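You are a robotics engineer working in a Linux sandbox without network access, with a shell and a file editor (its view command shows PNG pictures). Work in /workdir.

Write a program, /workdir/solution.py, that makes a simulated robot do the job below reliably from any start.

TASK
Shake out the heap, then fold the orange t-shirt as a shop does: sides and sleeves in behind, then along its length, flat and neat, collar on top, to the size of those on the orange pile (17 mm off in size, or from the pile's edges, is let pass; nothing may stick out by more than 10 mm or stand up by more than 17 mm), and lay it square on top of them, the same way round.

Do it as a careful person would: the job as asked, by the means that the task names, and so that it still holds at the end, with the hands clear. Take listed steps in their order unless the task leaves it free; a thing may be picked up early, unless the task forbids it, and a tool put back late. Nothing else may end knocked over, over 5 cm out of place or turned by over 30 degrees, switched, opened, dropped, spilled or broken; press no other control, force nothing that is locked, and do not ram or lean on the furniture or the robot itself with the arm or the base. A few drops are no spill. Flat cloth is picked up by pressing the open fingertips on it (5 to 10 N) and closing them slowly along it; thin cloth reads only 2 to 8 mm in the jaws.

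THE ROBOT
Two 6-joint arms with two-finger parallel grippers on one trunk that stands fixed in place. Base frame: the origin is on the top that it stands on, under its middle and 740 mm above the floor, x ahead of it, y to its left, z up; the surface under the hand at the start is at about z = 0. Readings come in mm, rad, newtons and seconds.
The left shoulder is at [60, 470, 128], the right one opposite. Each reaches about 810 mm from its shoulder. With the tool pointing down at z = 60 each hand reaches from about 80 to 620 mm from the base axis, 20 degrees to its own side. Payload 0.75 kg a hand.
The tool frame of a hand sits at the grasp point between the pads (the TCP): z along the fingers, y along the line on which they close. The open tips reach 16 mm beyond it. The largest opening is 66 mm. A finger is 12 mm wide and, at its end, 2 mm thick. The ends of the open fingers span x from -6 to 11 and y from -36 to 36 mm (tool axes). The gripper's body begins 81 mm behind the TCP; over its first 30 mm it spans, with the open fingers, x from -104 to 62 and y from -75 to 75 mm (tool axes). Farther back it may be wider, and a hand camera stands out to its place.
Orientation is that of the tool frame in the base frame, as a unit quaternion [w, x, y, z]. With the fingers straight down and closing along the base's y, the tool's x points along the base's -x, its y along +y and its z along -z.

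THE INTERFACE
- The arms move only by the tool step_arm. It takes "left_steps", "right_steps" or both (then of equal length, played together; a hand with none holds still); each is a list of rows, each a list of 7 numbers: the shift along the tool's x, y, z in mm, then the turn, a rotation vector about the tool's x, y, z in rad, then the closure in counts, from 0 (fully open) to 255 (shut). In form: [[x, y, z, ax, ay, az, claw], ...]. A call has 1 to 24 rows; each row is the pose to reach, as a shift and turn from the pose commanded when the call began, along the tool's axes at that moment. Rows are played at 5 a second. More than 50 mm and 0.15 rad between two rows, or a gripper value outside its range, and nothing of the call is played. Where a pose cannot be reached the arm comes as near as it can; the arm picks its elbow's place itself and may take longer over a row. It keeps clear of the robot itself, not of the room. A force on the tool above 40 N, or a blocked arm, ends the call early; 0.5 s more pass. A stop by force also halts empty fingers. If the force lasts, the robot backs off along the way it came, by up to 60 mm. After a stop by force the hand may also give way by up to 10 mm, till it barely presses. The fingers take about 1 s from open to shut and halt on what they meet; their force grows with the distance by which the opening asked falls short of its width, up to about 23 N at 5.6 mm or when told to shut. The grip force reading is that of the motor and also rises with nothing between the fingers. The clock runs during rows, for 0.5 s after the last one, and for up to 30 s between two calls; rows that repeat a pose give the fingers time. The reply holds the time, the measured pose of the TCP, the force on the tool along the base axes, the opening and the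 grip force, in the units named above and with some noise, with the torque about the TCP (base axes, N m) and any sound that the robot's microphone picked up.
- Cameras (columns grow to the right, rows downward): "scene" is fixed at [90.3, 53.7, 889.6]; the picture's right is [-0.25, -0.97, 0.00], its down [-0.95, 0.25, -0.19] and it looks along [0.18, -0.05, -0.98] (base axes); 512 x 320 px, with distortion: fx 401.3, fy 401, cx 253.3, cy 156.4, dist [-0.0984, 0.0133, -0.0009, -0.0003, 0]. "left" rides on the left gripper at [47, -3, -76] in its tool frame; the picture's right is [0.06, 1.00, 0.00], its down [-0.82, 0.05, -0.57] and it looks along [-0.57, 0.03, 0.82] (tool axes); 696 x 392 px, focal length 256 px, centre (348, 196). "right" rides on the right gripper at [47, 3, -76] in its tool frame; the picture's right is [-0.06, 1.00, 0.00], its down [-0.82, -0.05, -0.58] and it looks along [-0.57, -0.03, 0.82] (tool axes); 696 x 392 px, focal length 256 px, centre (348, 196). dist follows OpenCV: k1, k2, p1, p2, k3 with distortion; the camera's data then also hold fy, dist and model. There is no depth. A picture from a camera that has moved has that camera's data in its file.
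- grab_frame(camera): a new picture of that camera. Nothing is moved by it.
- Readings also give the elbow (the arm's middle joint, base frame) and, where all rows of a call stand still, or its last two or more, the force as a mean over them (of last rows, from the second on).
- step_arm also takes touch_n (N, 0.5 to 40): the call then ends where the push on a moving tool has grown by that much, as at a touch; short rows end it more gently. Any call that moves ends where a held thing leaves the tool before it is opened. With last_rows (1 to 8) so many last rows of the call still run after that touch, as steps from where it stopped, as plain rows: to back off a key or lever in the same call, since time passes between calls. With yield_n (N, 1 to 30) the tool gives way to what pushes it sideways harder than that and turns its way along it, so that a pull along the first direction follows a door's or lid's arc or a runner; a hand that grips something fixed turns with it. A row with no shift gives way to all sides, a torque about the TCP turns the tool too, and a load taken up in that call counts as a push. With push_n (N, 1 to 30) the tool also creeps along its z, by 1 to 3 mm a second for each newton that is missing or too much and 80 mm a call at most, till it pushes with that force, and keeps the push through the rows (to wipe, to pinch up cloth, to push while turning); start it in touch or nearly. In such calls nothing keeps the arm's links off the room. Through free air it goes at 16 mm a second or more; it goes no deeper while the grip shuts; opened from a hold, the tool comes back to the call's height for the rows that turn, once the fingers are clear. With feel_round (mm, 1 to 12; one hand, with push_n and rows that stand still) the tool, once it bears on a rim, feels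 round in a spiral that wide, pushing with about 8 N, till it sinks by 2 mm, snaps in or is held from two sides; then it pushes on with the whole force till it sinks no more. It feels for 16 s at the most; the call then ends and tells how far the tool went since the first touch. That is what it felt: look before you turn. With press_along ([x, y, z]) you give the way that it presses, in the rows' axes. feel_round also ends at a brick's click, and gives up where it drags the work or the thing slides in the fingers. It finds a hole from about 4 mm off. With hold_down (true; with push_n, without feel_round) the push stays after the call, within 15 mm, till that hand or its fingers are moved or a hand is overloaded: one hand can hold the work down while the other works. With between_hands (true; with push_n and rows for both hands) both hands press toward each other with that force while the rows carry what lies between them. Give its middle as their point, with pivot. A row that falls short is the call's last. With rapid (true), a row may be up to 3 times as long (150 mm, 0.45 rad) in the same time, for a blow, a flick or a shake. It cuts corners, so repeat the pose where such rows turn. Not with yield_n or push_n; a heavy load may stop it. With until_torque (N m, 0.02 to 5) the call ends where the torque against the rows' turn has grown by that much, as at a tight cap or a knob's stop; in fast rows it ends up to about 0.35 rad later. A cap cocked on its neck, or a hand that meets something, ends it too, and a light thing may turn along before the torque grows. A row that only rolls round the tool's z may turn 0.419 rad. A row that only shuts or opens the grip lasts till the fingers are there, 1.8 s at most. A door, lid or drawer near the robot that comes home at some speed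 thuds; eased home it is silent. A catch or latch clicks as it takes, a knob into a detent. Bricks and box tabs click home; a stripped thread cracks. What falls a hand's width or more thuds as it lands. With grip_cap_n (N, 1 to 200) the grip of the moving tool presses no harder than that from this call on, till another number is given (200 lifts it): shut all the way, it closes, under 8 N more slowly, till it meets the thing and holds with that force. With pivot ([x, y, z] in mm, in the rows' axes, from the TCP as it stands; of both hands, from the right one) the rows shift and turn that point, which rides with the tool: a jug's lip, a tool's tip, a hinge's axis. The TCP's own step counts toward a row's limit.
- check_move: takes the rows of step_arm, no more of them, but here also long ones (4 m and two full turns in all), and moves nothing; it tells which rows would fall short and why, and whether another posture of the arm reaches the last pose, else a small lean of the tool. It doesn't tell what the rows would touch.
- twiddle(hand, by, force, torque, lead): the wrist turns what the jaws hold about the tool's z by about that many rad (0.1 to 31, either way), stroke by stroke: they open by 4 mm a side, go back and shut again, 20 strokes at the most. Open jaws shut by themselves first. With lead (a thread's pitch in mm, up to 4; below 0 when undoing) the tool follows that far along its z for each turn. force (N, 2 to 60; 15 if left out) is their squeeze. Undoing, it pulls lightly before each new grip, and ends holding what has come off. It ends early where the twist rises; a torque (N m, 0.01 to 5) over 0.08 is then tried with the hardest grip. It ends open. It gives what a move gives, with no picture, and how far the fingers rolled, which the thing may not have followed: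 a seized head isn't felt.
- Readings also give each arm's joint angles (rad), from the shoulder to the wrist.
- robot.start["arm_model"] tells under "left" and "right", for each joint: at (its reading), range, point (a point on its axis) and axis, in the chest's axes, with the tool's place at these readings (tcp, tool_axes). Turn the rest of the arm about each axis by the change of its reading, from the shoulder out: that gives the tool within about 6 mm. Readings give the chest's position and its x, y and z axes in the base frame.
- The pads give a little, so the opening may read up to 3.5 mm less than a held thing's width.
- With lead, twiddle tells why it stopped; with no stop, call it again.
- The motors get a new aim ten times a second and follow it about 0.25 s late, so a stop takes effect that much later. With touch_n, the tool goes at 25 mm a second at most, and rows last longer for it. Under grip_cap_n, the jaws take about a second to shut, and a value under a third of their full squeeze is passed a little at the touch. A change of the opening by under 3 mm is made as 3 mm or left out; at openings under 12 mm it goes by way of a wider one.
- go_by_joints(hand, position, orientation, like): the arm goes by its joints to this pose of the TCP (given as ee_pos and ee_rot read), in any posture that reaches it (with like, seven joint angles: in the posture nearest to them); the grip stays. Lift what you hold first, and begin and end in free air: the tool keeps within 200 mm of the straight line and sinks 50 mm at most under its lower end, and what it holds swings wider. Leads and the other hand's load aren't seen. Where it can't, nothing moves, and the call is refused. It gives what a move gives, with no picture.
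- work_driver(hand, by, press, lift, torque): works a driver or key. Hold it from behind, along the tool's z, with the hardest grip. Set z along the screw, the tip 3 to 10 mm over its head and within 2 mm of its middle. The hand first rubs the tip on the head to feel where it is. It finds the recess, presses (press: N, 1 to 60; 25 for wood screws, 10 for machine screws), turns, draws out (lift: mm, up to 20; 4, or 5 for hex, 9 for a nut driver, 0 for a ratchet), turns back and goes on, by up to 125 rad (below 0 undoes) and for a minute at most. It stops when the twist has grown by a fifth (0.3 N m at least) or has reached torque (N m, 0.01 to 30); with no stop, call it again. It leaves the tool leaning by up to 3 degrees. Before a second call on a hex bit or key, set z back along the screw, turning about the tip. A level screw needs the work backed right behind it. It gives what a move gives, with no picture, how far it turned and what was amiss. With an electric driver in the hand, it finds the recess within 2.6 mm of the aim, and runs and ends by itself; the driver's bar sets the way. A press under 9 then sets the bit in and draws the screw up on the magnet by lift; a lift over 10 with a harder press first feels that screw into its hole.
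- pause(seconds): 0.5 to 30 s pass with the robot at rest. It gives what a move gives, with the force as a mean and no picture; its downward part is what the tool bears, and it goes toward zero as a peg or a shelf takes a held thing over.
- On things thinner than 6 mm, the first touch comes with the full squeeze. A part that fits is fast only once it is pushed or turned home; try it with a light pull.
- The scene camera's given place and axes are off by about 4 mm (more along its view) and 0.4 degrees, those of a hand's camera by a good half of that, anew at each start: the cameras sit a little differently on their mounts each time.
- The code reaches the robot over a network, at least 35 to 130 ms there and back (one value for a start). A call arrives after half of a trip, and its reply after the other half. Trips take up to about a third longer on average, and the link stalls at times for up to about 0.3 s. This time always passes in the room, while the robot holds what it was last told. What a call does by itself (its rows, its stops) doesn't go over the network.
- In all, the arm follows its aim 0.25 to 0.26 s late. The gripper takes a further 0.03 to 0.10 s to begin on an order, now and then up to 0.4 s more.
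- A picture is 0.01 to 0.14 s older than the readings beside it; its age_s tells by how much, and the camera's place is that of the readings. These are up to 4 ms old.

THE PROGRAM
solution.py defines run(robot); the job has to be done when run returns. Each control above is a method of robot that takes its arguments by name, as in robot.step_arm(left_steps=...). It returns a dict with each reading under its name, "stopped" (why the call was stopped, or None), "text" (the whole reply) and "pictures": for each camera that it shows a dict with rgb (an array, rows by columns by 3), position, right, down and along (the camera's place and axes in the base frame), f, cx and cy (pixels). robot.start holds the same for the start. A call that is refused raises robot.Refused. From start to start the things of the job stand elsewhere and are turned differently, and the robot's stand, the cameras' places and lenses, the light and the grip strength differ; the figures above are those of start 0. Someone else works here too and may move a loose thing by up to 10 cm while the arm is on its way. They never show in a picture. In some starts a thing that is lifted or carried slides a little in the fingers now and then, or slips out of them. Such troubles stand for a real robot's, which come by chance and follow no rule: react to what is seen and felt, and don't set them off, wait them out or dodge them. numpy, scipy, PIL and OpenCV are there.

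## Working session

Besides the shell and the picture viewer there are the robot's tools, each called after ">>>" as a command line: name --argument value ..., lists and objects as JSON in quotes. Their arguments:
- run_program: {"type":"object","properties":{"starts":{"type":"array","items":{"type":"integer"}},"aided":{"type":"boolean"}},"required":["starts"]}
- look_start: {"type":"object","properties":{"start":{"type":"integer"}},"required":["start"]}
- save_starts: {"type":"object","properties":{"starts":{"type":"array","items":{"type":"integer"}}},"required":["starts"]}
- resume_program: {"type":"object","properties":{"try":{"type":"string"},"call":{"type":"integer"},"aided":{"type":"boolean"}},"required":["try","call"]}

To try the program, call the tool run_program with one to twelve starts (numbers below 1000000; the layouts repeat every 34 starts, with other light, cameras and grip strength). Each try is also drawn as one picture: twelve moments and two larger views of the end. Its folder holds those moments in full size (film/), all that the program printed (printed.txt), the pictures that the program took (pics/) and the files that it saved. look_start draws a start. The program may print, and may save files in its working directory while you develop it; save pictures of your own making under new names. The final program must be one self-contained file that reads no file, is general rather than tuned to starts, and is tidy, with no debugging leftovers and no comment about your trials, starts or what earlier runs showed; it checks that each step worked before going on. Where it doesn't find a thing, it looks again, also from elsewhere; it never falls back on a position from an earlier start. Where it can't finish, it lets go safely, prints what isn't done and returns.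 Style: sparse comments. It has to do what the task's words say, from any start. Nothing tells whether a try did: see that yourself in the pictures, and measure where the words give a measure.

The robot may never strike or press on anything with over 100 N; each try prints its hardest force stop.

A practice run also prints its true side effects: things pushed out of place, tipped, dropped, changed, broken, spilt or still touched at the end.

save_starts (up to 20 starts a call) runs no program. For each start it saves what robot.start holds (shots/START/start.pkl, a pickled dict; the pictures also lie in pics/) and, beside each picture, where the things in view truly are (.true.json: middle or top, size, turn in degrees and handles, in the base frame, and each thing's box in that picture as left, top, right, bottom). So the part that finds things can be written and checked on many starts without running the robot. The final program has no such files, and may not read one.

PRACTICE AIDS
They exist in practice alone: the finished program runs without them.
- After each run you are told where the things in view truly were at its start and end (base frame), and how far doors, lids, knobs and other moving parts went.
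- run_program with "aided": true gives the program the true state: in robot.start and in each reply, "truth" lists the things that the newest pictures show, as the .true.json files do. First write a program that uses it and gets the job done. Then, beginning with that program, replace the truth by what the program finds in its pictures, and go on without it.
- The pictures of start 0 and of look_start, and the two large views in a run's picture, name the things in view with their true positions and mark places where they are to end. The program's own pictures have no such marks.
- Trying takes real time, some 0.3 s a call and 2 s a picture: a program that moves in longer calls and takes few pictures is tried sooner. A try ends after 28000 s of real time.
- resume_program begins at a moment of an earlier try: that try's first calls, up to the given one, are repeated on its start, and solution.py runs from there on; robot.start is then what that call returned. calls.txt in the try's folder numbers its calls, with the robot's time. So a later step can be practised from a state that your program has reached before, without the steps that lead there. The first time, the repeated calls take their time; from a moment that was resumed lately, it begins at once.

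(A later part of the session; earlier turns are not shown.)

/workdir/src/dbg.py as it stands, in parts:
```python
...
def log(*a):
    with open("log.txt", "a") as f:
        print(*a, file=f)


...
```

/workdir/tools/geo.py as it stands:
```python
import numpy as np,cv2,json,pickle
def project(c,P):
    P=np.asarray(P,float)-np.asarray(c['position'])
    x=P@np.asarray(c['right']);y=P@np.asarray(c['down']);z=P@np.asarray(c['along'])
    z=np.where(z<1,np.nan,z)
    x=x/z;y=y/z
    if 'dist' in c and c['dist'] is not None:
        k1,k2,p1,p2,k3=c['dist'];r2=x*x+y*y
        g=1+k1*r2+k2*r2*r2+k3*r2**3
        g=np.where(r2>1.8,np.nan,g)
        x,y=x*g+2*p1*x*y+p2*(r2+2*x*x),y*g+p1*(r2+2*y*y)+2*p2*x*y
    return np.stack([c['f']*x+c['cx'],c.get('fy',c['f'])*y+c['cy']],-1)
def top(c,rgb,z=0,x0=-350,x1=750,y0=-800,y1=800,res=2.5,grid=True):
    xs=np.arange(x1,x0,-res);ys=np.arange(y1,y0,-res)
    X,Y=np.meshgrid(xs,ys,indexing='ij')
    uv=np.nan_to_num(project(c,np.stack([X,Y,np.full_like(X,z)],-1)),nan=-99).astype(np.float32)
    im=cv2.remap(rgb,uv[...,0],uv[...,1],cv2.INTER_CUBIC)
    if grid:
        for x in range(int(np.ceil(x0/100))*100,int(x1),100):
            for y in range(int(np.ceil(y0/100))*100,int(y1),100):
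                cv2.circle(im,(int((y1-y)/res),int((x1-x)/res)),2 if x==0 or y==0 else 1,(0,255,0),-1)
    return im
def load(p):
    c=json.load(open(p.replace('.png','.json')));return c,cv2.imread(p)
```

View /workdir/view/a.png

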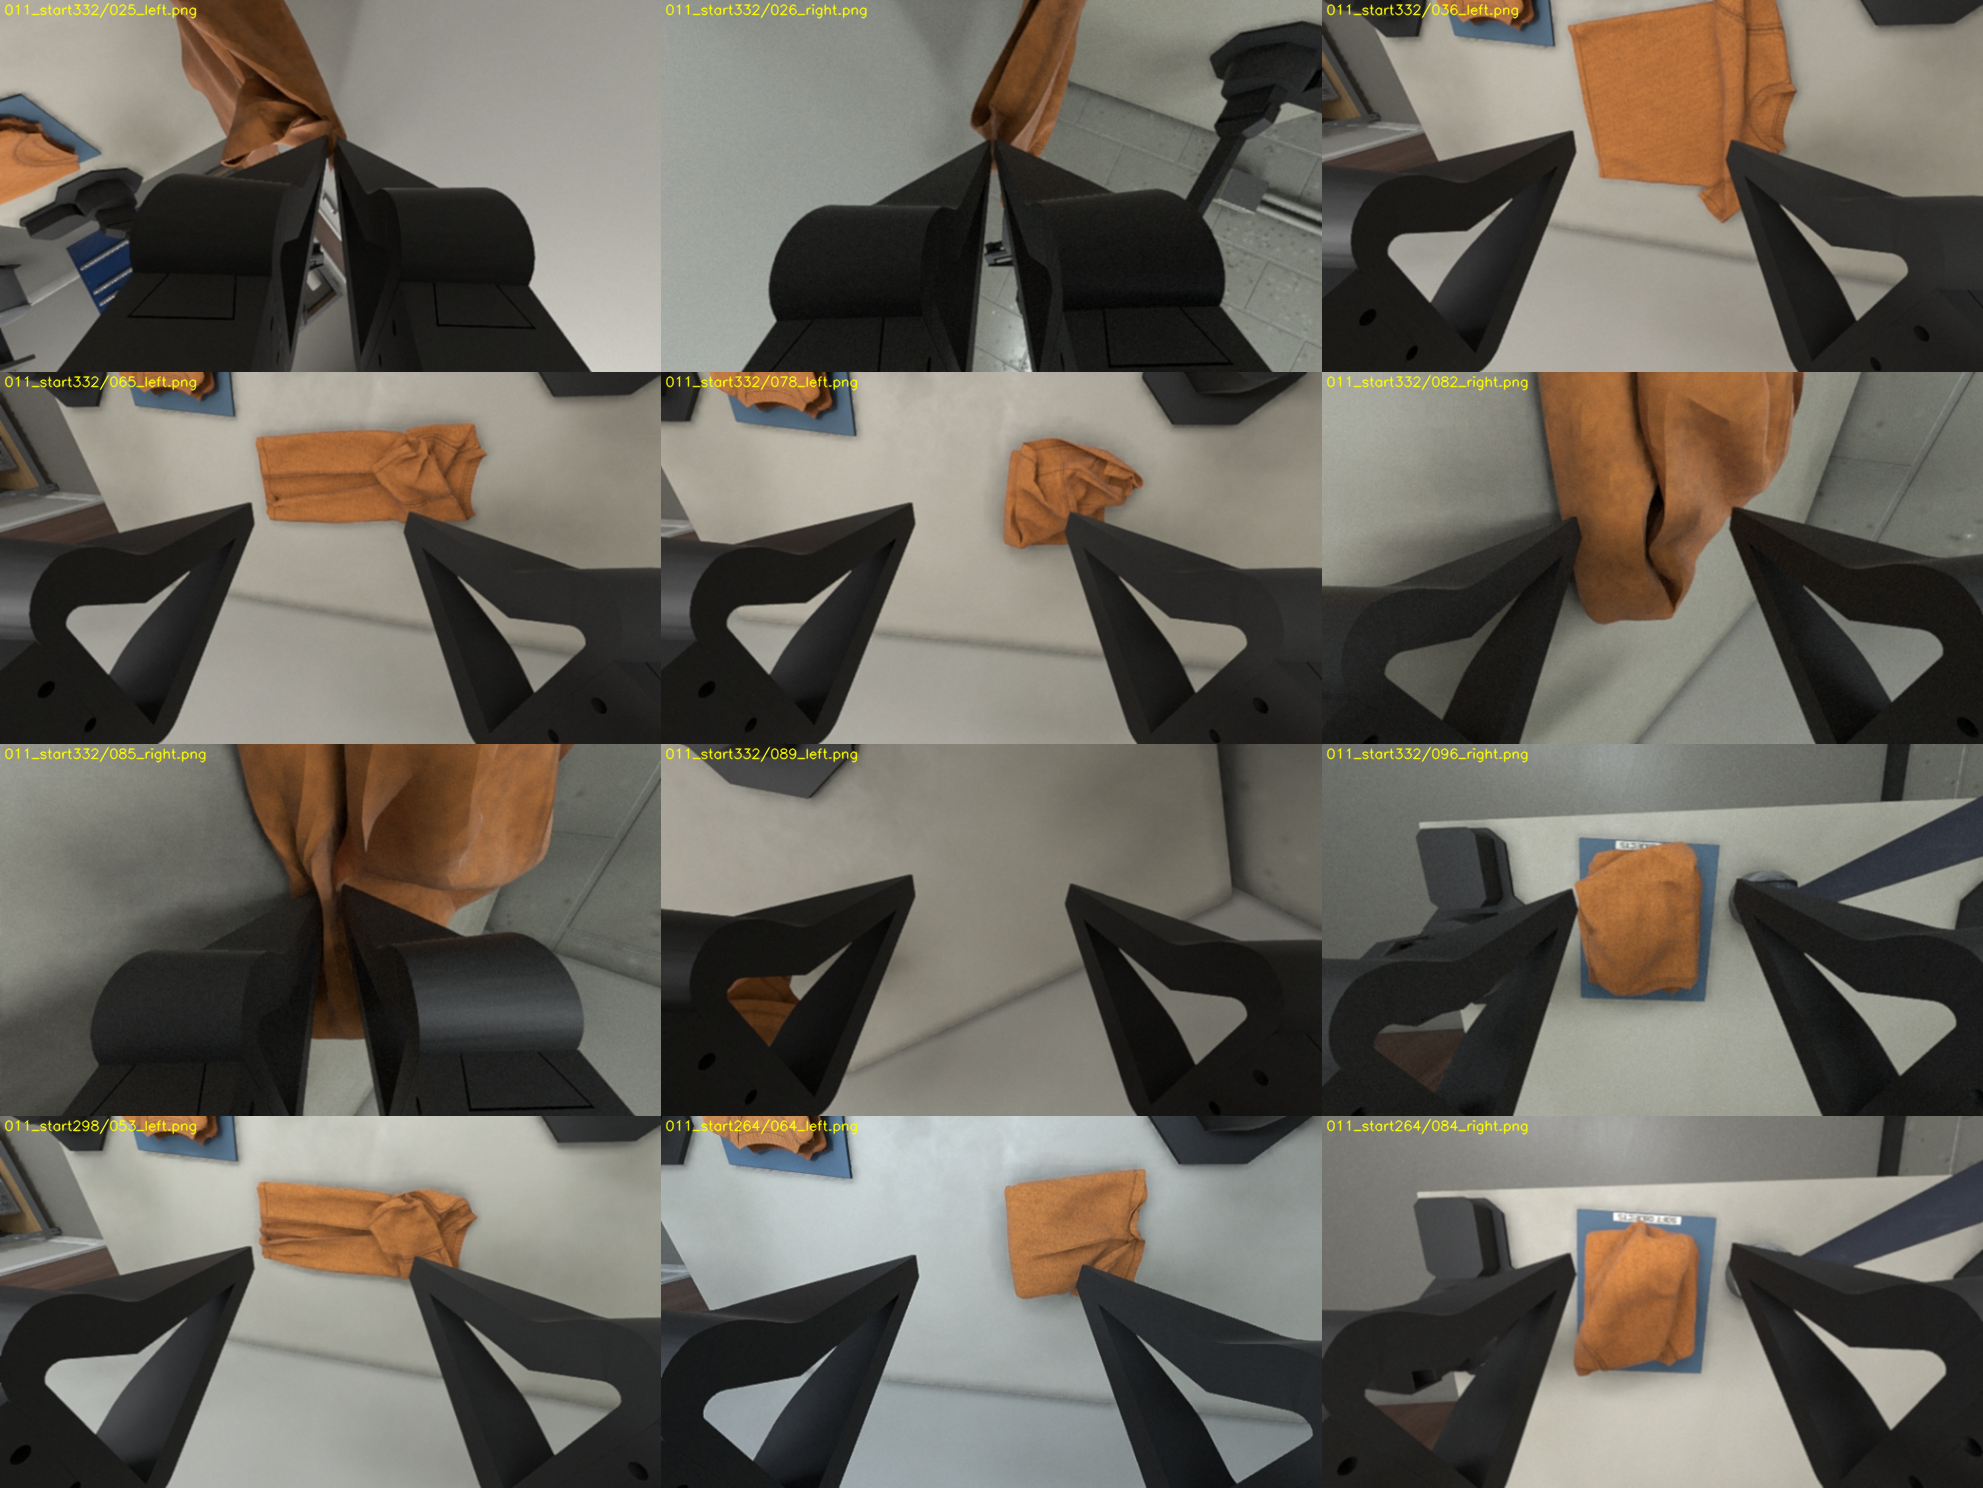

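```bash
cd /workdir; cat > /tmp/c.py <<'E'
import sys,glob; sys.path.insert(0,'tools')
from geo import *
import json
for s in list(range(0,36,2))+[60,94,128,162,196,230]:
    out=[]
    for cam in ('scene','left','right'):
        c,im=load(f'shots/{s}/pics/000_{cam}.png'); im=im[...,::-1].astype(float)+3
        L=np.log(im[...,0]/im[...,2]); G=np.log(im[...,0]/im[...,1]); V=im.max(-1)
        o=(L>0.9)&(V>60); t=(abs(L)<0.45)&(V>90)
        out.append(f"{cam[0]} tab L{np.median(L[t]):.2f} G{np.median(G[t]):.2f} V{np.median(V[t]):.0f} | or "+(f"L{np.median(L[o]):.2f} G{np.median(G[o]):.2f} V{np.median(V[o]):.0f}" if o.sum()>100 else '-'))
    print(s,'   '.join(out))
E
python3 /tmp/c.py; python3 - <<'E'
import json,numpy as np
for s in range(34):
    T={}
    for cam in ('scene','left','right'):
        for t in json.load(open(f'/workdir/shots/{s}/pics/000_{cam}.true.json'))['things']:
            T[t['name']+str(t['centre'][2]>30)]=t
    h=T['orange t-shirtTrue'];p=T.get('folded orange t-shirtTrue')
    a=np.degrees(np.arctan2(h['neck'][1]-h['centre'][1],h['neck'][0]-h['centre'][0]))
    print(s,h['centre'][:2],round(a),p and (p['centre'][:2],p['yaw']))
E
```

```text
0 s tab L0.23 G0.04 V133 | or L1.19 G0.49 V143   l tab L0.23 G0.06 V138 | or L1.19 G0.50 V141   r tab L0.22 G0.06 V150 | or L1.17 G0.50 V149
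2 s tab L0.17 G0.06 V157 | or L1.12 G0.49 V180   l tab L0.17 G0.05 V176 | or L1.11 G0.49 V162   r tab L0.15 G0.05 V159 | or -
4 s tab L0.09 G0.01 V130 | or L1.04 G0.45 V142   l tab L0.16 G0.06 V138 | or L1.09 G0.49 V150   r tab L0.18 G0.05 V159 | or L1.10 G0.49 V141
6 s tab L0.07 G0.02 V185 | or L0.98 G0.45 V198   l tab L0.11 G0.04 V163 | or L1.06 G0.48 V171   r tab L0.24 G0.13 V165 | or L1.07 G0.53 V185
8 s tab L0.12 G0.03 V152 | or L1.07 G0.46 V185   l tab L0.12 G0.04 V144 | or -   r tab L0.12 G0.03 V164 | or L1.08 G0.48 V154
10 s tab L0.16 G0.05 V156 | or L1.12 G0.50 V142   l tab L0.13 G0.03 V134 | or L1.10 G0.48 V120   r tab L0.13 G0.04 V151 | or L1.08 G0.49 V131
12 s tab L0.16 G0.04 V154 | or L1.11 G0.48 V173   l tab L0.17 G0.05 V156 | or L1.09 G0.47 V200   r tab L0.19 G0.06 V161 | or -
14 s tab L0.14 G0.04 V148 | or L1.10 G0.49 V130   l tab L0.14 G0.04 V141 | or L1.10 G0.49 V131   r tab L0.01 G-0.05 V164 | or L0.97 G0.40 V139
16 s tab L0.11 G0.00 V129 | or L1.07 G0.45 V142   l tab L0.17 G0.04 V139 | or L1.10 G0.48 V140   r tab L0.09 G-0.01 V132 | or -
18 s tab L0.13 G0.05 V167 | or L1.05 G0.47 V191   l tab L0.12 G0.04 V162 | or -   r tab L0.10 G0.04 V158 | or L1.05 G0.48 V160
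20 s tab L0.04 G-0.03 V148 | or L0.98 G0.41 V169   l tab L0.08 G0.00 V185 | or L1.02 G0.42 V186   r tab L0.11 G0.04 V169 | or -
22 s tab L0.08 G0.02 V122 | or L1.04 G0.47 V136   l tab L0.09 G0.03 V121 | or L0.95 G0.44 V186   r tab L0.15 G0.07 V144 | or L1.08 G0.52 V114
24 s tab L0.13 G0.01 V146 | or L1.09 G0.45 V165   l tab L0.14 G0.02 V151 | or -   r tab L0.09 G0.01 V156 | or -
26 s tab L0.19 G0.07 V147 | or L1.15 G0.51 V161   l tab L0.15 G0.02 V146 | or L1.08 G0.46 V158   r tab L0.07 G-0.01 V139 | or -
28 s tab L0.13 G0.04 V152 | or L1.07 G0.48 V161   l tab L0.07 G0.02 V170 | or L1.02 G0.46 V175   r tab L0.09 G0.02 V159 | or L1.03 G0.48 V122
30 s tab L-0.08 G-0.09 V138 | or L0.92 G0.38 V121   l tab L0.01 G-0.05 V156 | or L0.99 G0.40 V144   r tab L0.16 G0.06 V166 | or L1.06 G0.50 V146
32 s tab L0.12 G0.03 V167 | or L1.06 G0.45 V190   l tab L0.16 G0.05 V142 | or L1.00 G0.43 V232   r tab L0.10 G0.02 V159 | or L1.07 G0.51 V102
34 s tab L0.19 G0.05 V141 | or L1.12 G0.49 V141   l tab L0.23 G0.06 V135 | or L1.16 G0.50 V142   r tab L0.18 G0.04 V153 | or L1.12 G0.48 V144
60 s tab L0.11 G0.04 V187 | or L1.05 G0.46 V211   l tab L-0.01 G-0.07 V142 | or L0.95 G0.37 V139   r tab L0.19 G0.08 V170 | or -
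94 s tab L0.19 G0.04 V119 | or L1.17 G0.49 V140   l tab L0.22 G0.06 V155 | or L1.14 G0.49 V171   r tab L0.14 G0.00 V130 | or -
128 s tab L0.01 G-0.04 V132 | or L0.96 G0.41 V152   l tab L0.02 G-0.04 V128 | or L0.96 G0.42 V143   r tab L0.03 G-0.02 V129 | or -
162 s tab L0.20 G0.06 V139 | or L1.16 G0.51 V159   l tab L0.21 G0.06 V126 | or L1.15 G0.50 V142   r tab L0.14 G0.02 V139 | or -
196 s tab L0.13 G0.03 V137 | or L1.09 G0.47 V152   l tab L0.10 G0.02 V133 | or L1.03 G0.46 V98   r tab L0.11 G0.02 V153 | or -
230 s tab L0.07 G0.00 V137 | or L1.02 G0.44 V156   l tab L0.06 G-0.02 V134 | or L1.00 G0.43 V140   r tab L-0.04 G-0.07 V158 | or -
0 [296.0, 54.0] 9 ([99.0, -257.0], -95.0)
1 [114.0, 34.0] 148 ([345.0, 298.0], 71.0)
2 [260.0, 128.0] -7 None
3 [389.0, 28.0] -1 ([150.0, -202.0], -83.0)
4 [225.0, 64.0] -36 ([-7.0, -217.0], -73.0)
5 [167.0, -41.0] 177 ([341.0, 236.0], 116.0)
6 [151.0, 83.0] 165 ([314.0, 333.0], 85.0)
7 [65.0, -168.0] 173 ([315.0, 154.0], 83.0)
8 [235.0, 5.0] -21 None
9 [351.0, 128.0] -13 ([78.0, -217.0], -91.0)
10 [407.0, 89.0] -9 ([120.0, -252.0], -94.0)
11 [365.0, 75.0] -24 ([181.0, -209.0], -94.0)
12 [171.0, -88.0] 163 ([321.0, 254.0], 95.0)
13 [189.0, -71.0] 141 ([324.0, 267.0], 101.0)
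14 [393.0, 85.0] 8 ([190.0, -245.0], -82.0)
15 [56.0, -200.0] 153 ([252.0, 191.0], 107.0)
16 [344.0, 26.0] 6 ([89.0, -270.0], -96.0)
17 [349.0, 67.0] 5 ([164.0, -238.0], -116.0)
18 [197.0, 24.0] -9 ([-3.0, -210.0], -84.0)
19 [263.0, 126.0] 8 ([6.0, -219.0], -81.0)
20 [176.0, 81.0] 158 ([351.0, 309.0], 92.0)
21 [126.0, 95.0] 171 ([309.0, 376.0], 110.0)
22 [110.0, -161.0] 144 ([331.0, 136.0], 77.0)
23 [233.0, 14.0] -9 None
24 [156.0, 54.0] -15 None
25 [206.0, 87.0] -4 None
26 [283.0, 175.0] -32 None
27 [205.0, 22.0] -26 None
28 [91.0, 105.0] 162 ([351.0, 392.0], 96.0)
29 [234.0, 143.0] -37 ([46.0, -238.0], -82.0)
30 [166.0, 14.0] 141 ([327.0, 384.0], 89.0)
31 [377.0, 81.0] -25 ([199.0, -219.0], -71.0)
32 [81.0, -203.0] 167 ([351.0, 156.0], 65.0)
33 [199.0, 62.0] -18 ([-23.0, -249.0], -87.0)
```

```bash
cd /workdir; ls; ls src tools runs | head -120; cat src/base.py
```

```text
pics
runs
shots
solution.py
src
start0
tools
view
runs:
002_start1
004_start0
005_start0
005_start12
005_start3
006_start0
006_start11
006_start16
006_start17
006_start2
006_start26
006_start3
006_start9
007_start22
007_start7
008_start15
008_start32
009_start7
011_start128
011_start162
011_start196
011_start230
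011_start264
011_start298
011_start332
011_start366
011_start400
011_start434
011_start60
011_start94

src:
base.py
dbg.py
exp1.py
exp2.py
exp3.py
exp4.py
exp5.py
ids.py
moves.py

tools:
brief.py
fake.py
geo.py
kp.py
mkids.py
mont.py
pnp.py
seq.py
import math
import re
import time

import cv2
import numpy as np
from scipy.spatial.transform import Rotation

HANDS = ("left", "right")
SHOULDER = {"left": np.array([60.0, 470.0, 128.0]), "right": np.array([60.0, -470.0, 128.0])}
DOWN = np.diag([-1.0, 1.0, -1.0])
OPEN, SHUT = 0, 255
TIP = 16.0


def vec(*a):
    return np.array(a, float)


def unit(v):
    return v / max(np.linalg.norm(v), 1e-9)


def wrap(a):
    return (a + math.pi) % (2 * math.pi) - math.pi


def heading(a):
    return vec(math.cos(a), math.sin(a))


def angle_of(v):
    return math.atan2(v[1], v[0])


def tool(yaw, pitch=0.0, roll=0.0):
    """Tool axes: facing `yaw`, fingers swung forward by `pitch` and to the left by `roll`."""
    return Rotation.from_euler("ZYX", [yaw, -pitch, roll]).as_matrix() @ DOWN


def azimuth(hand, p):
    return angle_of(np.asarray(p)[:2] - SHOULDER[hand][:2])


def joints(hand, p, R):
    """Wrist distance, shoulder, elbow, forearm roll, wrist bend and tool roll for a pose."""
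    w = p - 200.0 * R[:, 2] - SHOULDER[hand]
    az, r, d = angle_of(w), math.hypot(w[0], w[1]), np.linalg.norm(w)
    c = min(d, 605.0)
    up = math.atan2(w[2], r) + math.acos(np.clip((306**2 + c * c - 300**2) / (2 * 306 * c), -1, 1))
    bend = math.pi - math.acos(np.clip((306**2 + 300**2 - c * c) / (2 * 306 * 300), -1, 1))
    M = Rotation.from_euler("ZY", [az, bend - up]).as_matrix().T @ R
    q5 = math.acos(np.clip(M[0, 2], -1, 1))
    q4 = math.atan2(M[1, 2], -M[2, 2])
    q6 = math.atan2(-M[0, 1], -M[0, 0])
    return d, math.pi / 2 - up - 0.196, bend + 0.196, q4, q5, q6


def slack(hand, p, R):
    """Margin to the arm's limits, roughly in mm; below 0 the pose is out of reach."""
    d, q2, q3, q4, q5, q6 = joints(hand, p, R)
    return min(602 - d, d - 190, 300 * (1.21 - q2), 200 * (2.16 - q5), 200 * (q5 - 0.25),
               200 * (2.6 - abs(q4)), 200 * (2.9 - abs(q6)))


def give(hand, p):
    """How far the soft arm yields under a light press there, in mm."""
    return 20 * (np.linalg.norm(p[:2] - SHOULDER[hand][:2]) / 600) ** 2


class Pose:
    def __init__(self, p, R, grip):
        self.p, self.R, self.grip = np.array(p, float), np.array(R, float), grip

    def but(self, p=None, R=None, grip=None, by=(0, 0, 0)):
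        return Pose((self.p if p is None else np.array(p, float)) + by, self.R if R is None else R,
                    self.grip if grip is None else grip)

    @property
    def tip(self):
        return self.p + TIP * self.R[:, 2]


def turn_between(a, b):
    return Rotation.from_matrix(a.T @ b).as_rotvec()


def blend(a, b, t):
    R = a.R @ Rotation.from_rotvec(t * turn_between(a.R, b.R)).as_matrix()
    return Pose(a.p + t * (b.p - a.p), R, a.grip + t * (b.grip - a.grip))


class Arms:
    """Base-frame motion on top of step_arm, keeping track of the commanded poses."""

    def __init__(self, robot):
        self.robot, self.now = robot, robot.start
        self.cmd = {h: Pose(self.pos(h), self.rot(h), OPEN if self.opening(h) > 30 else SHUT) for h in HANDS}

    def pos(self, h):
        return np.array(self.now[h + "_ee_pos"], float)

    def rot(self, h):
        w, x, y, z = self.now[h + "_ee_rot"]
        return Rotation.from_quat([x, y, z, w]).as_matrix()

    def opening(self, h):
        return self.now[h + "_opening"]

    def rows(self, legs, step=45.0, turn=0.14):
        """Cuts legs ({hand: Pose}, optional "step" and least row count "n") into rows."""
        hands = [h for h in HANDS if any(h in leg for leg in legs)]
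        at, out = {h: self.cmd[h] for h in hands}, []
        for leg in legs:
            to = {h: leg.get(h, at[h]) for h in hands}
            n = max([leg.get("n", 1)] + [math.ceil(max(
                np.linalg.norm(to[h].p - at[h].p) / leg.get("step", step),
                np.linalg.norm(turn_between(at[h].R, to[h].R)) / turn) - 1e-6) for h in hands])
            out += [{h: blend(at[h], to[h], (k + 1) / n) for h in hands} for k in range(n)]
            at = to
        return out

    def go(self, *legs, step=45.0, turn=0.14, **options):
        rows = self.rows(legs, step, turn)
        rows = self.rows([{h: within_reach(h, P) for h, P in row.items()} for row in rows], step + 4, turn + 0.005)
        for k in range(0, len(rows), 24):
            if not self.play(rows[k:k + 24], **options):
                return False
        return True

    def play(self, rows, **options):
        steps = {}
        for h in rows[0]:
            c = self.cmd[h]
            steps[h + "_steps"] = [[*map(float, c.R.T @ (r[h].p - c.p)), *map(float, turn_between(c.R, r[h].R)),
                                    int(round(r[h].grip))] for r in rows]
        self.now = self.robot.step_arm(**steps, **options)
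        stopped = self.now["stopped"]
        short = [int(k) for k in re.findall(r"out of reach[^\n]*?row (\d+)", self.now["text"])]
        for h in rows[0]:
            last = rows[min(short) - 1 if short else -1][h]
            if stopped or h + " hand out of reach" in self.now["text"]:
                last = last.but(p=self.pos(h), R=self.rot(h))
            elif "push_n" in options:
                last = last.but(p=(*last.p[:2], self.pos(h)[2] - 5 - give(h, last.p)))
            self.cmd[h] = last
        trace(self, rows, options)
        return not (stopped or short)

    def picture(self, camera):
        return self.robot.grab_frame(camera=camera)["pictures"][camera]


def project(cam, P):
    P = np.asarray(P, float) - cam["position"]
    z = np.maximum(P @ cam["along"], 1e-3)
    x, y = P @ cam["right"] / z, P @ cam["down"] / z
    if cam.get("dist") is not None:
        k1, k2, p1, p2, k3 = cam["dist"]
        r2 = np.minimum(x * x + y * y, 2.0)
        g = 1 + r2 * (k1 + r2 * (k2 + r2 * k3))
        x, y = x * g + 2 * p1 * x * y + p2 * (r2 + 2 * x * x), y * g + p1 * (r2 + 2 * y * y) + 2 * p2 * x * y
    return np.stack([cam["f"] * x + cam["cx"], cam.get("fy", cam["f"]) * y + cam["cy"]], -1)


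def rays(cam, uv):
    uv = np.asarray(uv, float).reshape(-1, 1, 2)
    K = np.array([[cam["f"], 0, cam["cx"]], [0, cam.get("fy", cam["f"]), cam["cy"]], [0, 0, 1]])
    dist = cam.get("dist")
    n = cv2.undistortPoints(uv, K, None if dist is None else np.array(dist, float)).reshape(-1, 2)
    return n[:, :1] * cam["right"] + n[:, 1:] * cam["down"] + cam["along"]


def on_plane(cam, uv, z):
    d = rays(cam, uv)
    return cam["position"] + d * ((z - cam["position"][2]) / np.minimum(d[:, 2], -1e-3))[:, None]
```

```bash
cd /workdir; cat src/moves.py src/dbg.py; cat src/exp5.py
```

```text
def counts(width):
    return 255 * (1 - width / 66)


def xyz(p, z):
    return vec(p[0], p[1], z)


def left_of(u):
    return vec(-u[1], u[0])


def swung(R, toward, angle):
    """The tool axes R with the fingers swung toward a level direction."""
    return Rotation.from_rotvec(angle * vec(toward[1], -toward[0], 0)).as_matrix() @ R


def aim(hand, tip, R, grip=SHUT, margin=20):
    """The pose with the fingertips at `tip`, leaning from R no more than the reach demands."""
    out, best = heading(azimuth(hand, tip)), None
    for lean in sorted(np.arange(-0.8, 1.5, 0.05), key=abs):
        Q = swung(R, out, lean)
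        pose = Pose(tip - TIP * Q[:, 2], Q, grip)
        s = slack(hand, pose.p, Q)
        if s >= margin:
            return pose
        if best is None or s > best[0]:
            best = s, pose
    log("no reach", hand, np.round(tip), round(best[0]))
    return best[1]


def within_reach(hand, pose):
    return pose if slack(hand, pose.p, pose.R) > 3 else aim(hand, pose.tip, pose.R, pose.grip, 4)


def aim_flat(hand, at, yaw, width, pitch=0.0, give_yaw=0.4, z=0.0):
    """A pinching pose with both open fingertips level."""
    options = []
    for dy in np.linspace(-give_yaw, give_yaw, 9):
        for b in np.arange(-0.6, 0.65, 0.1):
            R = tool(yaw + dy, b)
            pose = Pose(xyz(at, z) - TIP * R[:, 2], R, counts(width))
            s = min(slack(hand, pose.p, R), slack(hand, pose.p + (0, 0, 50), R))
            options.append((min(s, 14) - 14 * abs(dy) - 8 * abs(b - pitch), s, pose))
    _, s, pose = max(options, key=lambda o: o[0])
    if s < 5:
        log("no reach flat", hand, np.round(at), round(s))
    return pose


def yaw_of(R):
    return angle_of(R[:2, 1]) - math.pi / 2


def hover(A, poses, height=110):
    A.go({h: aim(h, xyz(P.tip, height), P.R, P.grip) for h, P in poses.items()},
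         {h: P.but(by=(0, 0, 30)) for h, P in poses.items()},
         {h: P.but(by=(0, 0, 10 - 0.4 * give(h, P.p))) for h, P in poses.items()})


def press_and_close(A, hands, force=6, shift=None, rows=5):
    down = unit(sum(A.cmd[h].R.T @ vec(0, 0, -1) for h in hands))
    still = {h: A.cmd[h] for h in hands}
    shut = {h: A.cmd[h].but(grip=SHUT, by=(shift or {}).get(h, (0, 0, 0))) for h in hands}
    if not A.go({**still, "n": 5}, {**shut, "n": rows}, shut, push_n=force, press_along=list(map(float, down))):
        A.go({**{h: A.cmd[h].but(grip=SHUT, by=(0, 0, -0.6 * give(h, A.cmd[h].p))) for h in hands}, "n": 3})


def lift_off(A, hands, height=25):
    A.go({h: A.cmd[h].but(p=xyz(A.cmd[h].p, A.pos(h)[2] + height)) for h in hands})
    for h in hands:
        A.cmd[h].p[2] = A.pos(h)[2] + 3 + 0.2 * give(h, A.cmd[h].p)
    return all(A.opening(h) > 1.3 for h in hands)


T0 = time.time()


def log(*a):
    with open("log.txt", "a") as f:
        print(*a, file=f)


def trace(arms, rows, options):
    n = arms.now
    s = f"[t={n['time']:.1f} r={time.time()-T0:.0f}] {len(rows)}r {options or ''}"
    for h in rows[0]:
        w = rows[-1][h].p
        s += f" | {h[0]} {np.round(w).astype(int).tolist()} e{np.round(arms.pos(h)-w).astype(int).tolist()} op {n[h+'_opening']} F{np.round(n[h+'_force']).astype(int).tolist()}"
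    log(s.replace(", ", ","))
    for line in n["text"].split("\n"):
        if not line.startswith(("left_", "right_", "time", "chest", "left joints", "right joints")):
            log("    !", line)
    for t in n.get("truth") or []:
        if t["name"] == "orange t-shirt":
            log("    truth", str(np.array(t["own_corners"] + [t["neck"]]).astype(int).tolist()).replace(" ", ""), "open", t["lies_open"], "top", t["top_z"])
    import json
    rec = {k: v for k, v in n.items() if k not in ("pictures", "text")}
    rec["cmd"] = {h: [arms.cmd[h].p.tolist(), arms.cmd[h].R.tolist(), arms.cmd[h].grip] for h in HANDS}
    rec["moved"] = list(rows[0])
    with open("data.jsonl", "a") as f:
        f.write(json.dumps(rec, default=lambda o: np.asarray(o).tolist()) + "\n")


PARK = {"left": Pose((300, 600, 260), tool(-0.6), OPEN), "right": Pose((300, -480, 260), tool(0.6), OPEN)}


PILE = [vec(36, -200), heading(-0.05)]


def shirt(A):
    t = [t for t in A.now["truth"] if t["name"] == "orange t-shirt"]
    if not t:
        t = [t for t in A.robot.grab_frame(camera="scene")["truth"] if t["name"] == "orange t-shirt"]
    return np.array(t[0]["own_corners"] + [t[0]["neck"]], float)


def snap(A, tag, *cams):
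    log("==", tag)
    for cam in ("scene",) + cams:
        A.picture(cam)
    for t in A.now["truth"]:
        if t["name"].startswith("folded") and t["centre"][2] > 30:
            PILE[:] = np.array(t["centre"][:2]), heading(math.radians(t["yaw"]) + math.pi / 2)


def let_go(A, hands, away, width=34):
    O = {h: A.cmd[h].but(grip=counts(width)) for h in hands}
    A.go(O, {h: O[h].but(by=(*(35 * away[h]), 12)) for h in hands},
         {h: aim(h, O[h].tip + (*(45 * away[h]), 100), O[h].R, O[h].grip) for h in hands})


def corner_pinch(style, hand, corner, inward, along, near_yaw):
    """inward: across the edge to be lifted; along: along that edge into the cloth."""
    at, close, width = {"in": (22 * inward + 14 * along, inward, 36), "str": (8 * inward + 14 * along, inward, 48),
                        "strw": (12 * inward + 16 * along, inward, 62),
                        "alo": (14 * inward + 22 * along, along, 36),
                        "dia": (12 * inward + 12 * along, unit(inward + along), 50)}[style]
    yaw = angle_of(close) + math.pi / 2
    yaw = near_yaw + wrap(2 * (yaw - near_yaw)) / 2
    return aim_flat(hand, corner + at, yaw, width)


def flap(A, ends, toward, lean0, lean1, yaws, n=8, z_end=12, flat=0.75):
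    legs = []
    start = {h: A.cmd[h].tip for h in ends}
    for k in range(1, n + 1):
        a = math.pi * k / n
        leg = {}
        for h, e in ends.items():
            r = np.linalg.norm(e - start[h][:2]) / 2
            p = start[h][:2] + (e - start[h][:2]) * (1 - math.cos(a)) / 2
            z = start[h][2] + (z_end - start[h][2]) * k / n + flat * r * math.sin(a) * (r - 12) / r
            leg[h] = aim(h, xyz(p, z), swung(tool(yaws[h]), -toward, lean0 + (lean1 - lean0) * k / n))
        legs.append(leg)
    A.go(*legs)


def run(robot):
    A = Arms(robot)
    sid = start_id(robot)
    #        z1   H style  (dy,dz)  shake  regrip  fold style  L     T
    V = {60: (110, "str", (295, 100), "z", 0, "str", "L1", "roll"),
         94: (110, "in", (295, 100), "x", 0, "in", "L1", "along"),
         128: (110, "dia", (325, 70), "z", 0, "dia", "L2", "roll"),
         162: (110, "alo", (325, 70), "x", 0, "strw", "L3", "roll"),
         196: (210, "str", (325, 70), "x", 0, "str", "L2", "vert"),
         230: (210, "in", (325, 70), "z", 0, "in", "L1", "roll"),
         264: (210, "dia", (295, 100), "x", 0, "dia", "L1", "along"),
         298: (210, "strw", (310, 85), "xz", 0, "strw", "L2", "vert"),
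         332: (110, "strw", (310, 85), "xz", 1, "str", "L1", "roll"),
         366: (110, "in", (310, 85), "z", 1, "in", "L3", "roll"),
         400: (160, "dia", (310, 85), "xz", 1, "dia", "L2", "roll"),
         434: (160, "str", (310, 85), "", 1, "strw", "L1", "roll")}[sid]
    z1, hstyle, (dy, dz), shake, regrip, fstyle, L, T = V
    log(sid, V)
    truth = robot.start["truth"][0]
    c = np.array(truth["centre"][:2])
    th = angle_of(np.array(truth["neck"][:2]) - c)
    M = np.array([heading(th), heading(th + math.pi / 2)]).T
    P = {"right": aim_flat("right", c + M @ vec(78, -78), th + 2.4, 45, 0.3, 0.3),
         "left": aim_flat("left", c + M @ vec(-78, 70), th - 0.3, 45, 0.3, 0.3)}
    hover(A, P, 150)
    press_and_close(A, HANDS)
    if not lift_off(A, HANDS, 60):
        return log("missed cuffs")
    u = heading(0.35)

    def pair(c, sep, z, lean=0.0):
        return {h: aim(h, xyz(c + s * sep / 2 * left_of(u), z), swung(tool(0.35 - s * 1.5, 0.6), -u, lean))
                for h, s in (("left", 1), ("right", -1))}
    hem = vec(205, -47)
    top = pair(vec(300, 20), 460, 410)
    A.go(pair(vec(290, 130), 300, 260), pair(vec(300, 60), 380, 400), top)
    low = {h: top[h].but(by=(0, 0, -70)) for h in HANDS}
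    A.go(low, top, low, top, top, step=140, turn=0.4, rapid=True)
    snap(A, "hung by cuffs")
    reach = math.sqrt(295**2 - z1**2)
    A.go(pair(hem - 15 * u, 460, 350), pair(hem - 5 * u, 460, 315), pair(hem + 0.55 * reach * u, 460, 0.4 * 300 + 0.6 * z1),
         pair(hem + reach * u, 460, z1))
    snap(A, "hem down")
    A.go({"right": A.cmd["right"].but(grip=OPEN)}, {"right": aim("right", vec(380, -250, 240), tool(1.0), OPEN)})
    snap(A, "S1 dropped", "right")
    K = shirt(A)[:, :2]
    inward = unit(K[1] - K[0])
    P = {"right": corner_pinch(hstyle, "right", K[0], inward, left_of(inward), 0.6)}
    A.go({"right": aim("right", vec(230, 0, 200), P["right"].R, P["right"].grip)})
    hover(A, P)
    A.picture("right")
    press_and_close(A, ["right"])
    A.picture("right")
    if not lift_off(A, ["right"], 40):
        return log("missed H")
    X = vec(1, 0)
    yaws = {"right": math.pi / 2, "left": -math.pi / 2}
    yh = -45

    def side(xh, zh, xs, zs, ys, lean=0.0, pitch=0.3):
        return {"right": aim("right", vec(xh, yh, zh), swung(tool(yaws["right"], pitch), X, lean)),
                "left": aim("left", vec(xs, yh + ys, zs), swung(tool(yaws["left"], pitch), X, lean))}
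    top = side(400, 440, 400, 440 + dz, dy)
    A.go(side(260, 200, 400, 280, 270), top)
    legs = []
    if "x" in shake:
        legs += [{h: top[h].but(by=(s * 50, 0, -10)) for h in HANDS} for s in (-1, 1, -1, 1, -1)] + [top]
    if "z" in shake:
        low = {h: top[h].but(by=(0, 0, -100)) for h in HANDS}
        legs += [low, top] * 3
    if legs:
        A.go(*legs, top, top, step=140, turn=0.4, rapid=True)
    snap(A, "hung by side", "left", "right")
    x0, cx = 600, 320
    legs = [side(x0, 430, x0, 430 + dz, dy, 0.5)]
    for t in np.linspace(0.1, 1, 7):
        s = t ** 0.85
        legs.append(side(x0 + (cx - 143 - x0) * s, 410 * (1 - t) + 14, x0 + (cx - 245 - x0) * s, (410 + dz) * (1 - t) + 14,
                         dy + (295 - dy) * t, 0.5, 0.3 * (1 - t)))
    A.go(*legs)
    snap(A, "laid by side")
    if regrip:
        let_go(A, HANDS, {h: -X for h in HANDS})
        A.go(PARK)
        snap(A, "flat")
        A.go({"left": aim("left", vec(230, 200, 380), tool(0, -0.3), OPEN)})
        A.picture("left")
    u = vec(0, 1)
    for k, toward in ((0, X), (1, -X)):
        K = shirt(A)[:, :2]
        if k == 0:
            v = unit(K[1] - K[0])
            u = left_of(v)
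            mid = (K[0] + K[1]) / 2
            half = np.linalg.norm(K[1] - K[0]) / 2
            log("hem width", 2 * half, "axis", u)
        toward = v if k == 0 else -v
        H, S = K[k], K[3 - k]
        if k or regrip:
            P = {"right": corner_pinch(fstyle, "right", H, toward, u, math.pi / 2),
                 "left": corner_pinch(fstyle, "left", S + 4 * toward - 14 * u, toward, u, -math.pi / 2)}
            hover(A, P)
            press_and_close(A, HANDS)
            snap(A, "pinched side", "left", "right")
            if not lift_off(A, HANDS, 15):
                log("missed side")
            K = shirt(A)[:, :2]
        line = mid - 91 * toward
        ends = {}
        for h, Q in (("right", H), ("left", S)):
            ends[h] = Q + 2 * ((line - Q) @ toward) * toward - 14 * toward + ((A.cmd[h].tip[:2] - Q) @ u) * u
        flap(A, ends, toward, 0 if k or regrip else -0.5, 0.5, yaws)
        snap(A, "flap over", "right")
        let_go(A, HANDS, {h: toward for h in HANDS})
        if k == 0:
            A.go({"left": aim("left", vec(450, 450, 200), tool(-1.57), OPEN), "right": aim("right", vec(450, -200, 200), tool(1.57), OPEN)})
        else:
            A.go(PARK)
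        snap(A, "flap done")
    A.go({"left": aim("left", vec(230, 200, 380), tool(0, -0.3), OPEN)})
    A.picture("left")
    K = shirt(A)[:, :2]
    hem = mid + (((K[0] + K[1]) / 2 - mid) @ u) * u
    ua = angle_of(u)
    if L in ("L1", "L3"):
        P = {"left": aim_flat("left", hem + 9 * u, ua - math.pi / 2, 50) if L == "L1" else aim_flat("left", hem + 16 * u, ua - math.pi, 66)}
        hover(A, P)
        press_and_close(A, ["left"])
        A.picture("left")
        if not lift_off(A, ["left"], 15):
            log("missed hem")
        flap(A, {"left": hem + 415 * u}, u, 0, 0.5, {"left": yaw_of(P["left"].R)}, 12, 22, 0.8)
        snap(A, "hem over")
        let_go(A, ["left"], {"left": u}, 40)
    else:
        P = {}
        P["left"] = aim_flat("left", hem + 16 * u + 70 * v, -1.57, 36, 0.4)
        P["right"] = aim_flat("right", hem + 16 * u - 70 * v, 1.57, 36, 0.2)
        hover(A, P)
        press_and_close(A, HANDS)
        if not lift_off(A, HANDS, 15):
            log("missed hem")

        def both(p, z, lean):
            return {h: aim(h, xyz(p + s * 70 * v, z), swung(swung(tool(yaws[h]), -s * v, 0.12), -u, lean)) for h, s in (("left", 1), ("right", -1))}
        A.go(both(hem - 40 * u, 100, 0), both(hem - 100 * u, 250, 0), both(hem - 105 * u, 290, 0))
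        snap(A, "dragged")
        neck = shirt(A)[4, :2]
        end = hem + ((neck - hem) @ u + 25) * u
        A.go(both(end - 290 * u, 220, 0), both(end - 170 * u, 170, 0), both(end - 70 * u, 110, 0), both(end - 15 * u, 55, 0), both(end, 22, 0))
        snap(A, "hem over")
        let_go(A, HANDS, {h: u for h in HANDS}, 40)
    A.go(PARK)
    snap(A, "folded")
    A.go({"left": aim("left", vec(230, 200, 340), tool(0, -0.3), OPEN)})
    A.picture("left")
    A.go({"left": PARK["left"]})
    cam = A.picture("scene")
    hsv = cv2.cvtColor(cam["rgb"], cv2.COLOR_RGB2HSV)
    m = (hsv[..., 1] > 120) & (hsv[..., 0] > 4) & (hsv[..., 0] < 24) & (hsv[..., 2] > 70)
    Q = on_plane(cam, np.argwhere(m)[:, ::-1], 10)[:, :2]
    Q = Q[(Q[:, 0] > 190) & (Q[:, 0] < 600) & (Q[:, 1] > -200) & (Q[:, 1] < 480)]
    if len(Q) < 200:
        return
    a, b = np.percentile(Q @ u, [0.5, 99.5])
    w0, w1 = np.percentile(Q @ v, [1, 99])
    log("stack", b - a, w1 - w0)
    edge = a * u + (w0 + w1) / 2 * v
    if T == "roll":
        R = swung(tool(ua - math.pi / 2), u, 0.75)
        P = Pose(xyz(edge + 15 * u, 21) - TIP * R[:, 2], R, counts(62))
        shift = vec(*(12 * u), -20)
    elif T == "vert":
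        P, shift = aim_flat("right", edge + 20 * u, ua - math.pi / 2, 66), vec(0, 0, 0)
    else:
        P, shift = aim_flat("right", edge + 22 * u, ua, 60, 0.3, 0.1, 8), vec(0, 0, 0)
    hover(A, {"right": P})
    A.picture("right")
    press_and_close(A, ["right"], 6, {"right": shift}, 6)
    A.picture("right")
    if not lift_off(A, ["right"], 40):
        return log("missed stack")
    yaw = yaw_of(P.R)
    pile, d = PILE
    log("pile", pile, d)
    yaw2 = yaw + wrap(angle_of(d) - angle_of(-u))
    A.go({"right": aim("right", xyz(edge + 45 * u, 170), swung(tool(yaw), u, 0.4))}, {"right": aim("right", xyz(edge + 20 * u, 300), tool(yaw))})
    snap(A, "stack hung", "left")
    A.go({"right": aim("right", xyz(pile + 150 * d, 300), tool(yaw2))}, {"right": aim("right", xyz(pile + 140 * d, 285), tool(yaw2))})
    snap(A, "over pile")
    legs = []
    for t in np.linspace(0.1, 1, 8):
        legs.append({"right": aim("right", xyz(pile + (140 - 232 * t ** 0.8) * d, 285 - 220 * t), swung(tool(yaw2), d, 0.7 * t))})
    A.go(*legs)
    snap(A, "on pile")
    let_go(A, ["right"], {"right": -d}, 40)
    A.go({"right": aim("right", xyz(pile - 60 * d, 300), tool(yaw2 * 0, -0.4), OPEN)})
    A.picture("right")
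    A.go(PARK)
    snap(A, "end")
```

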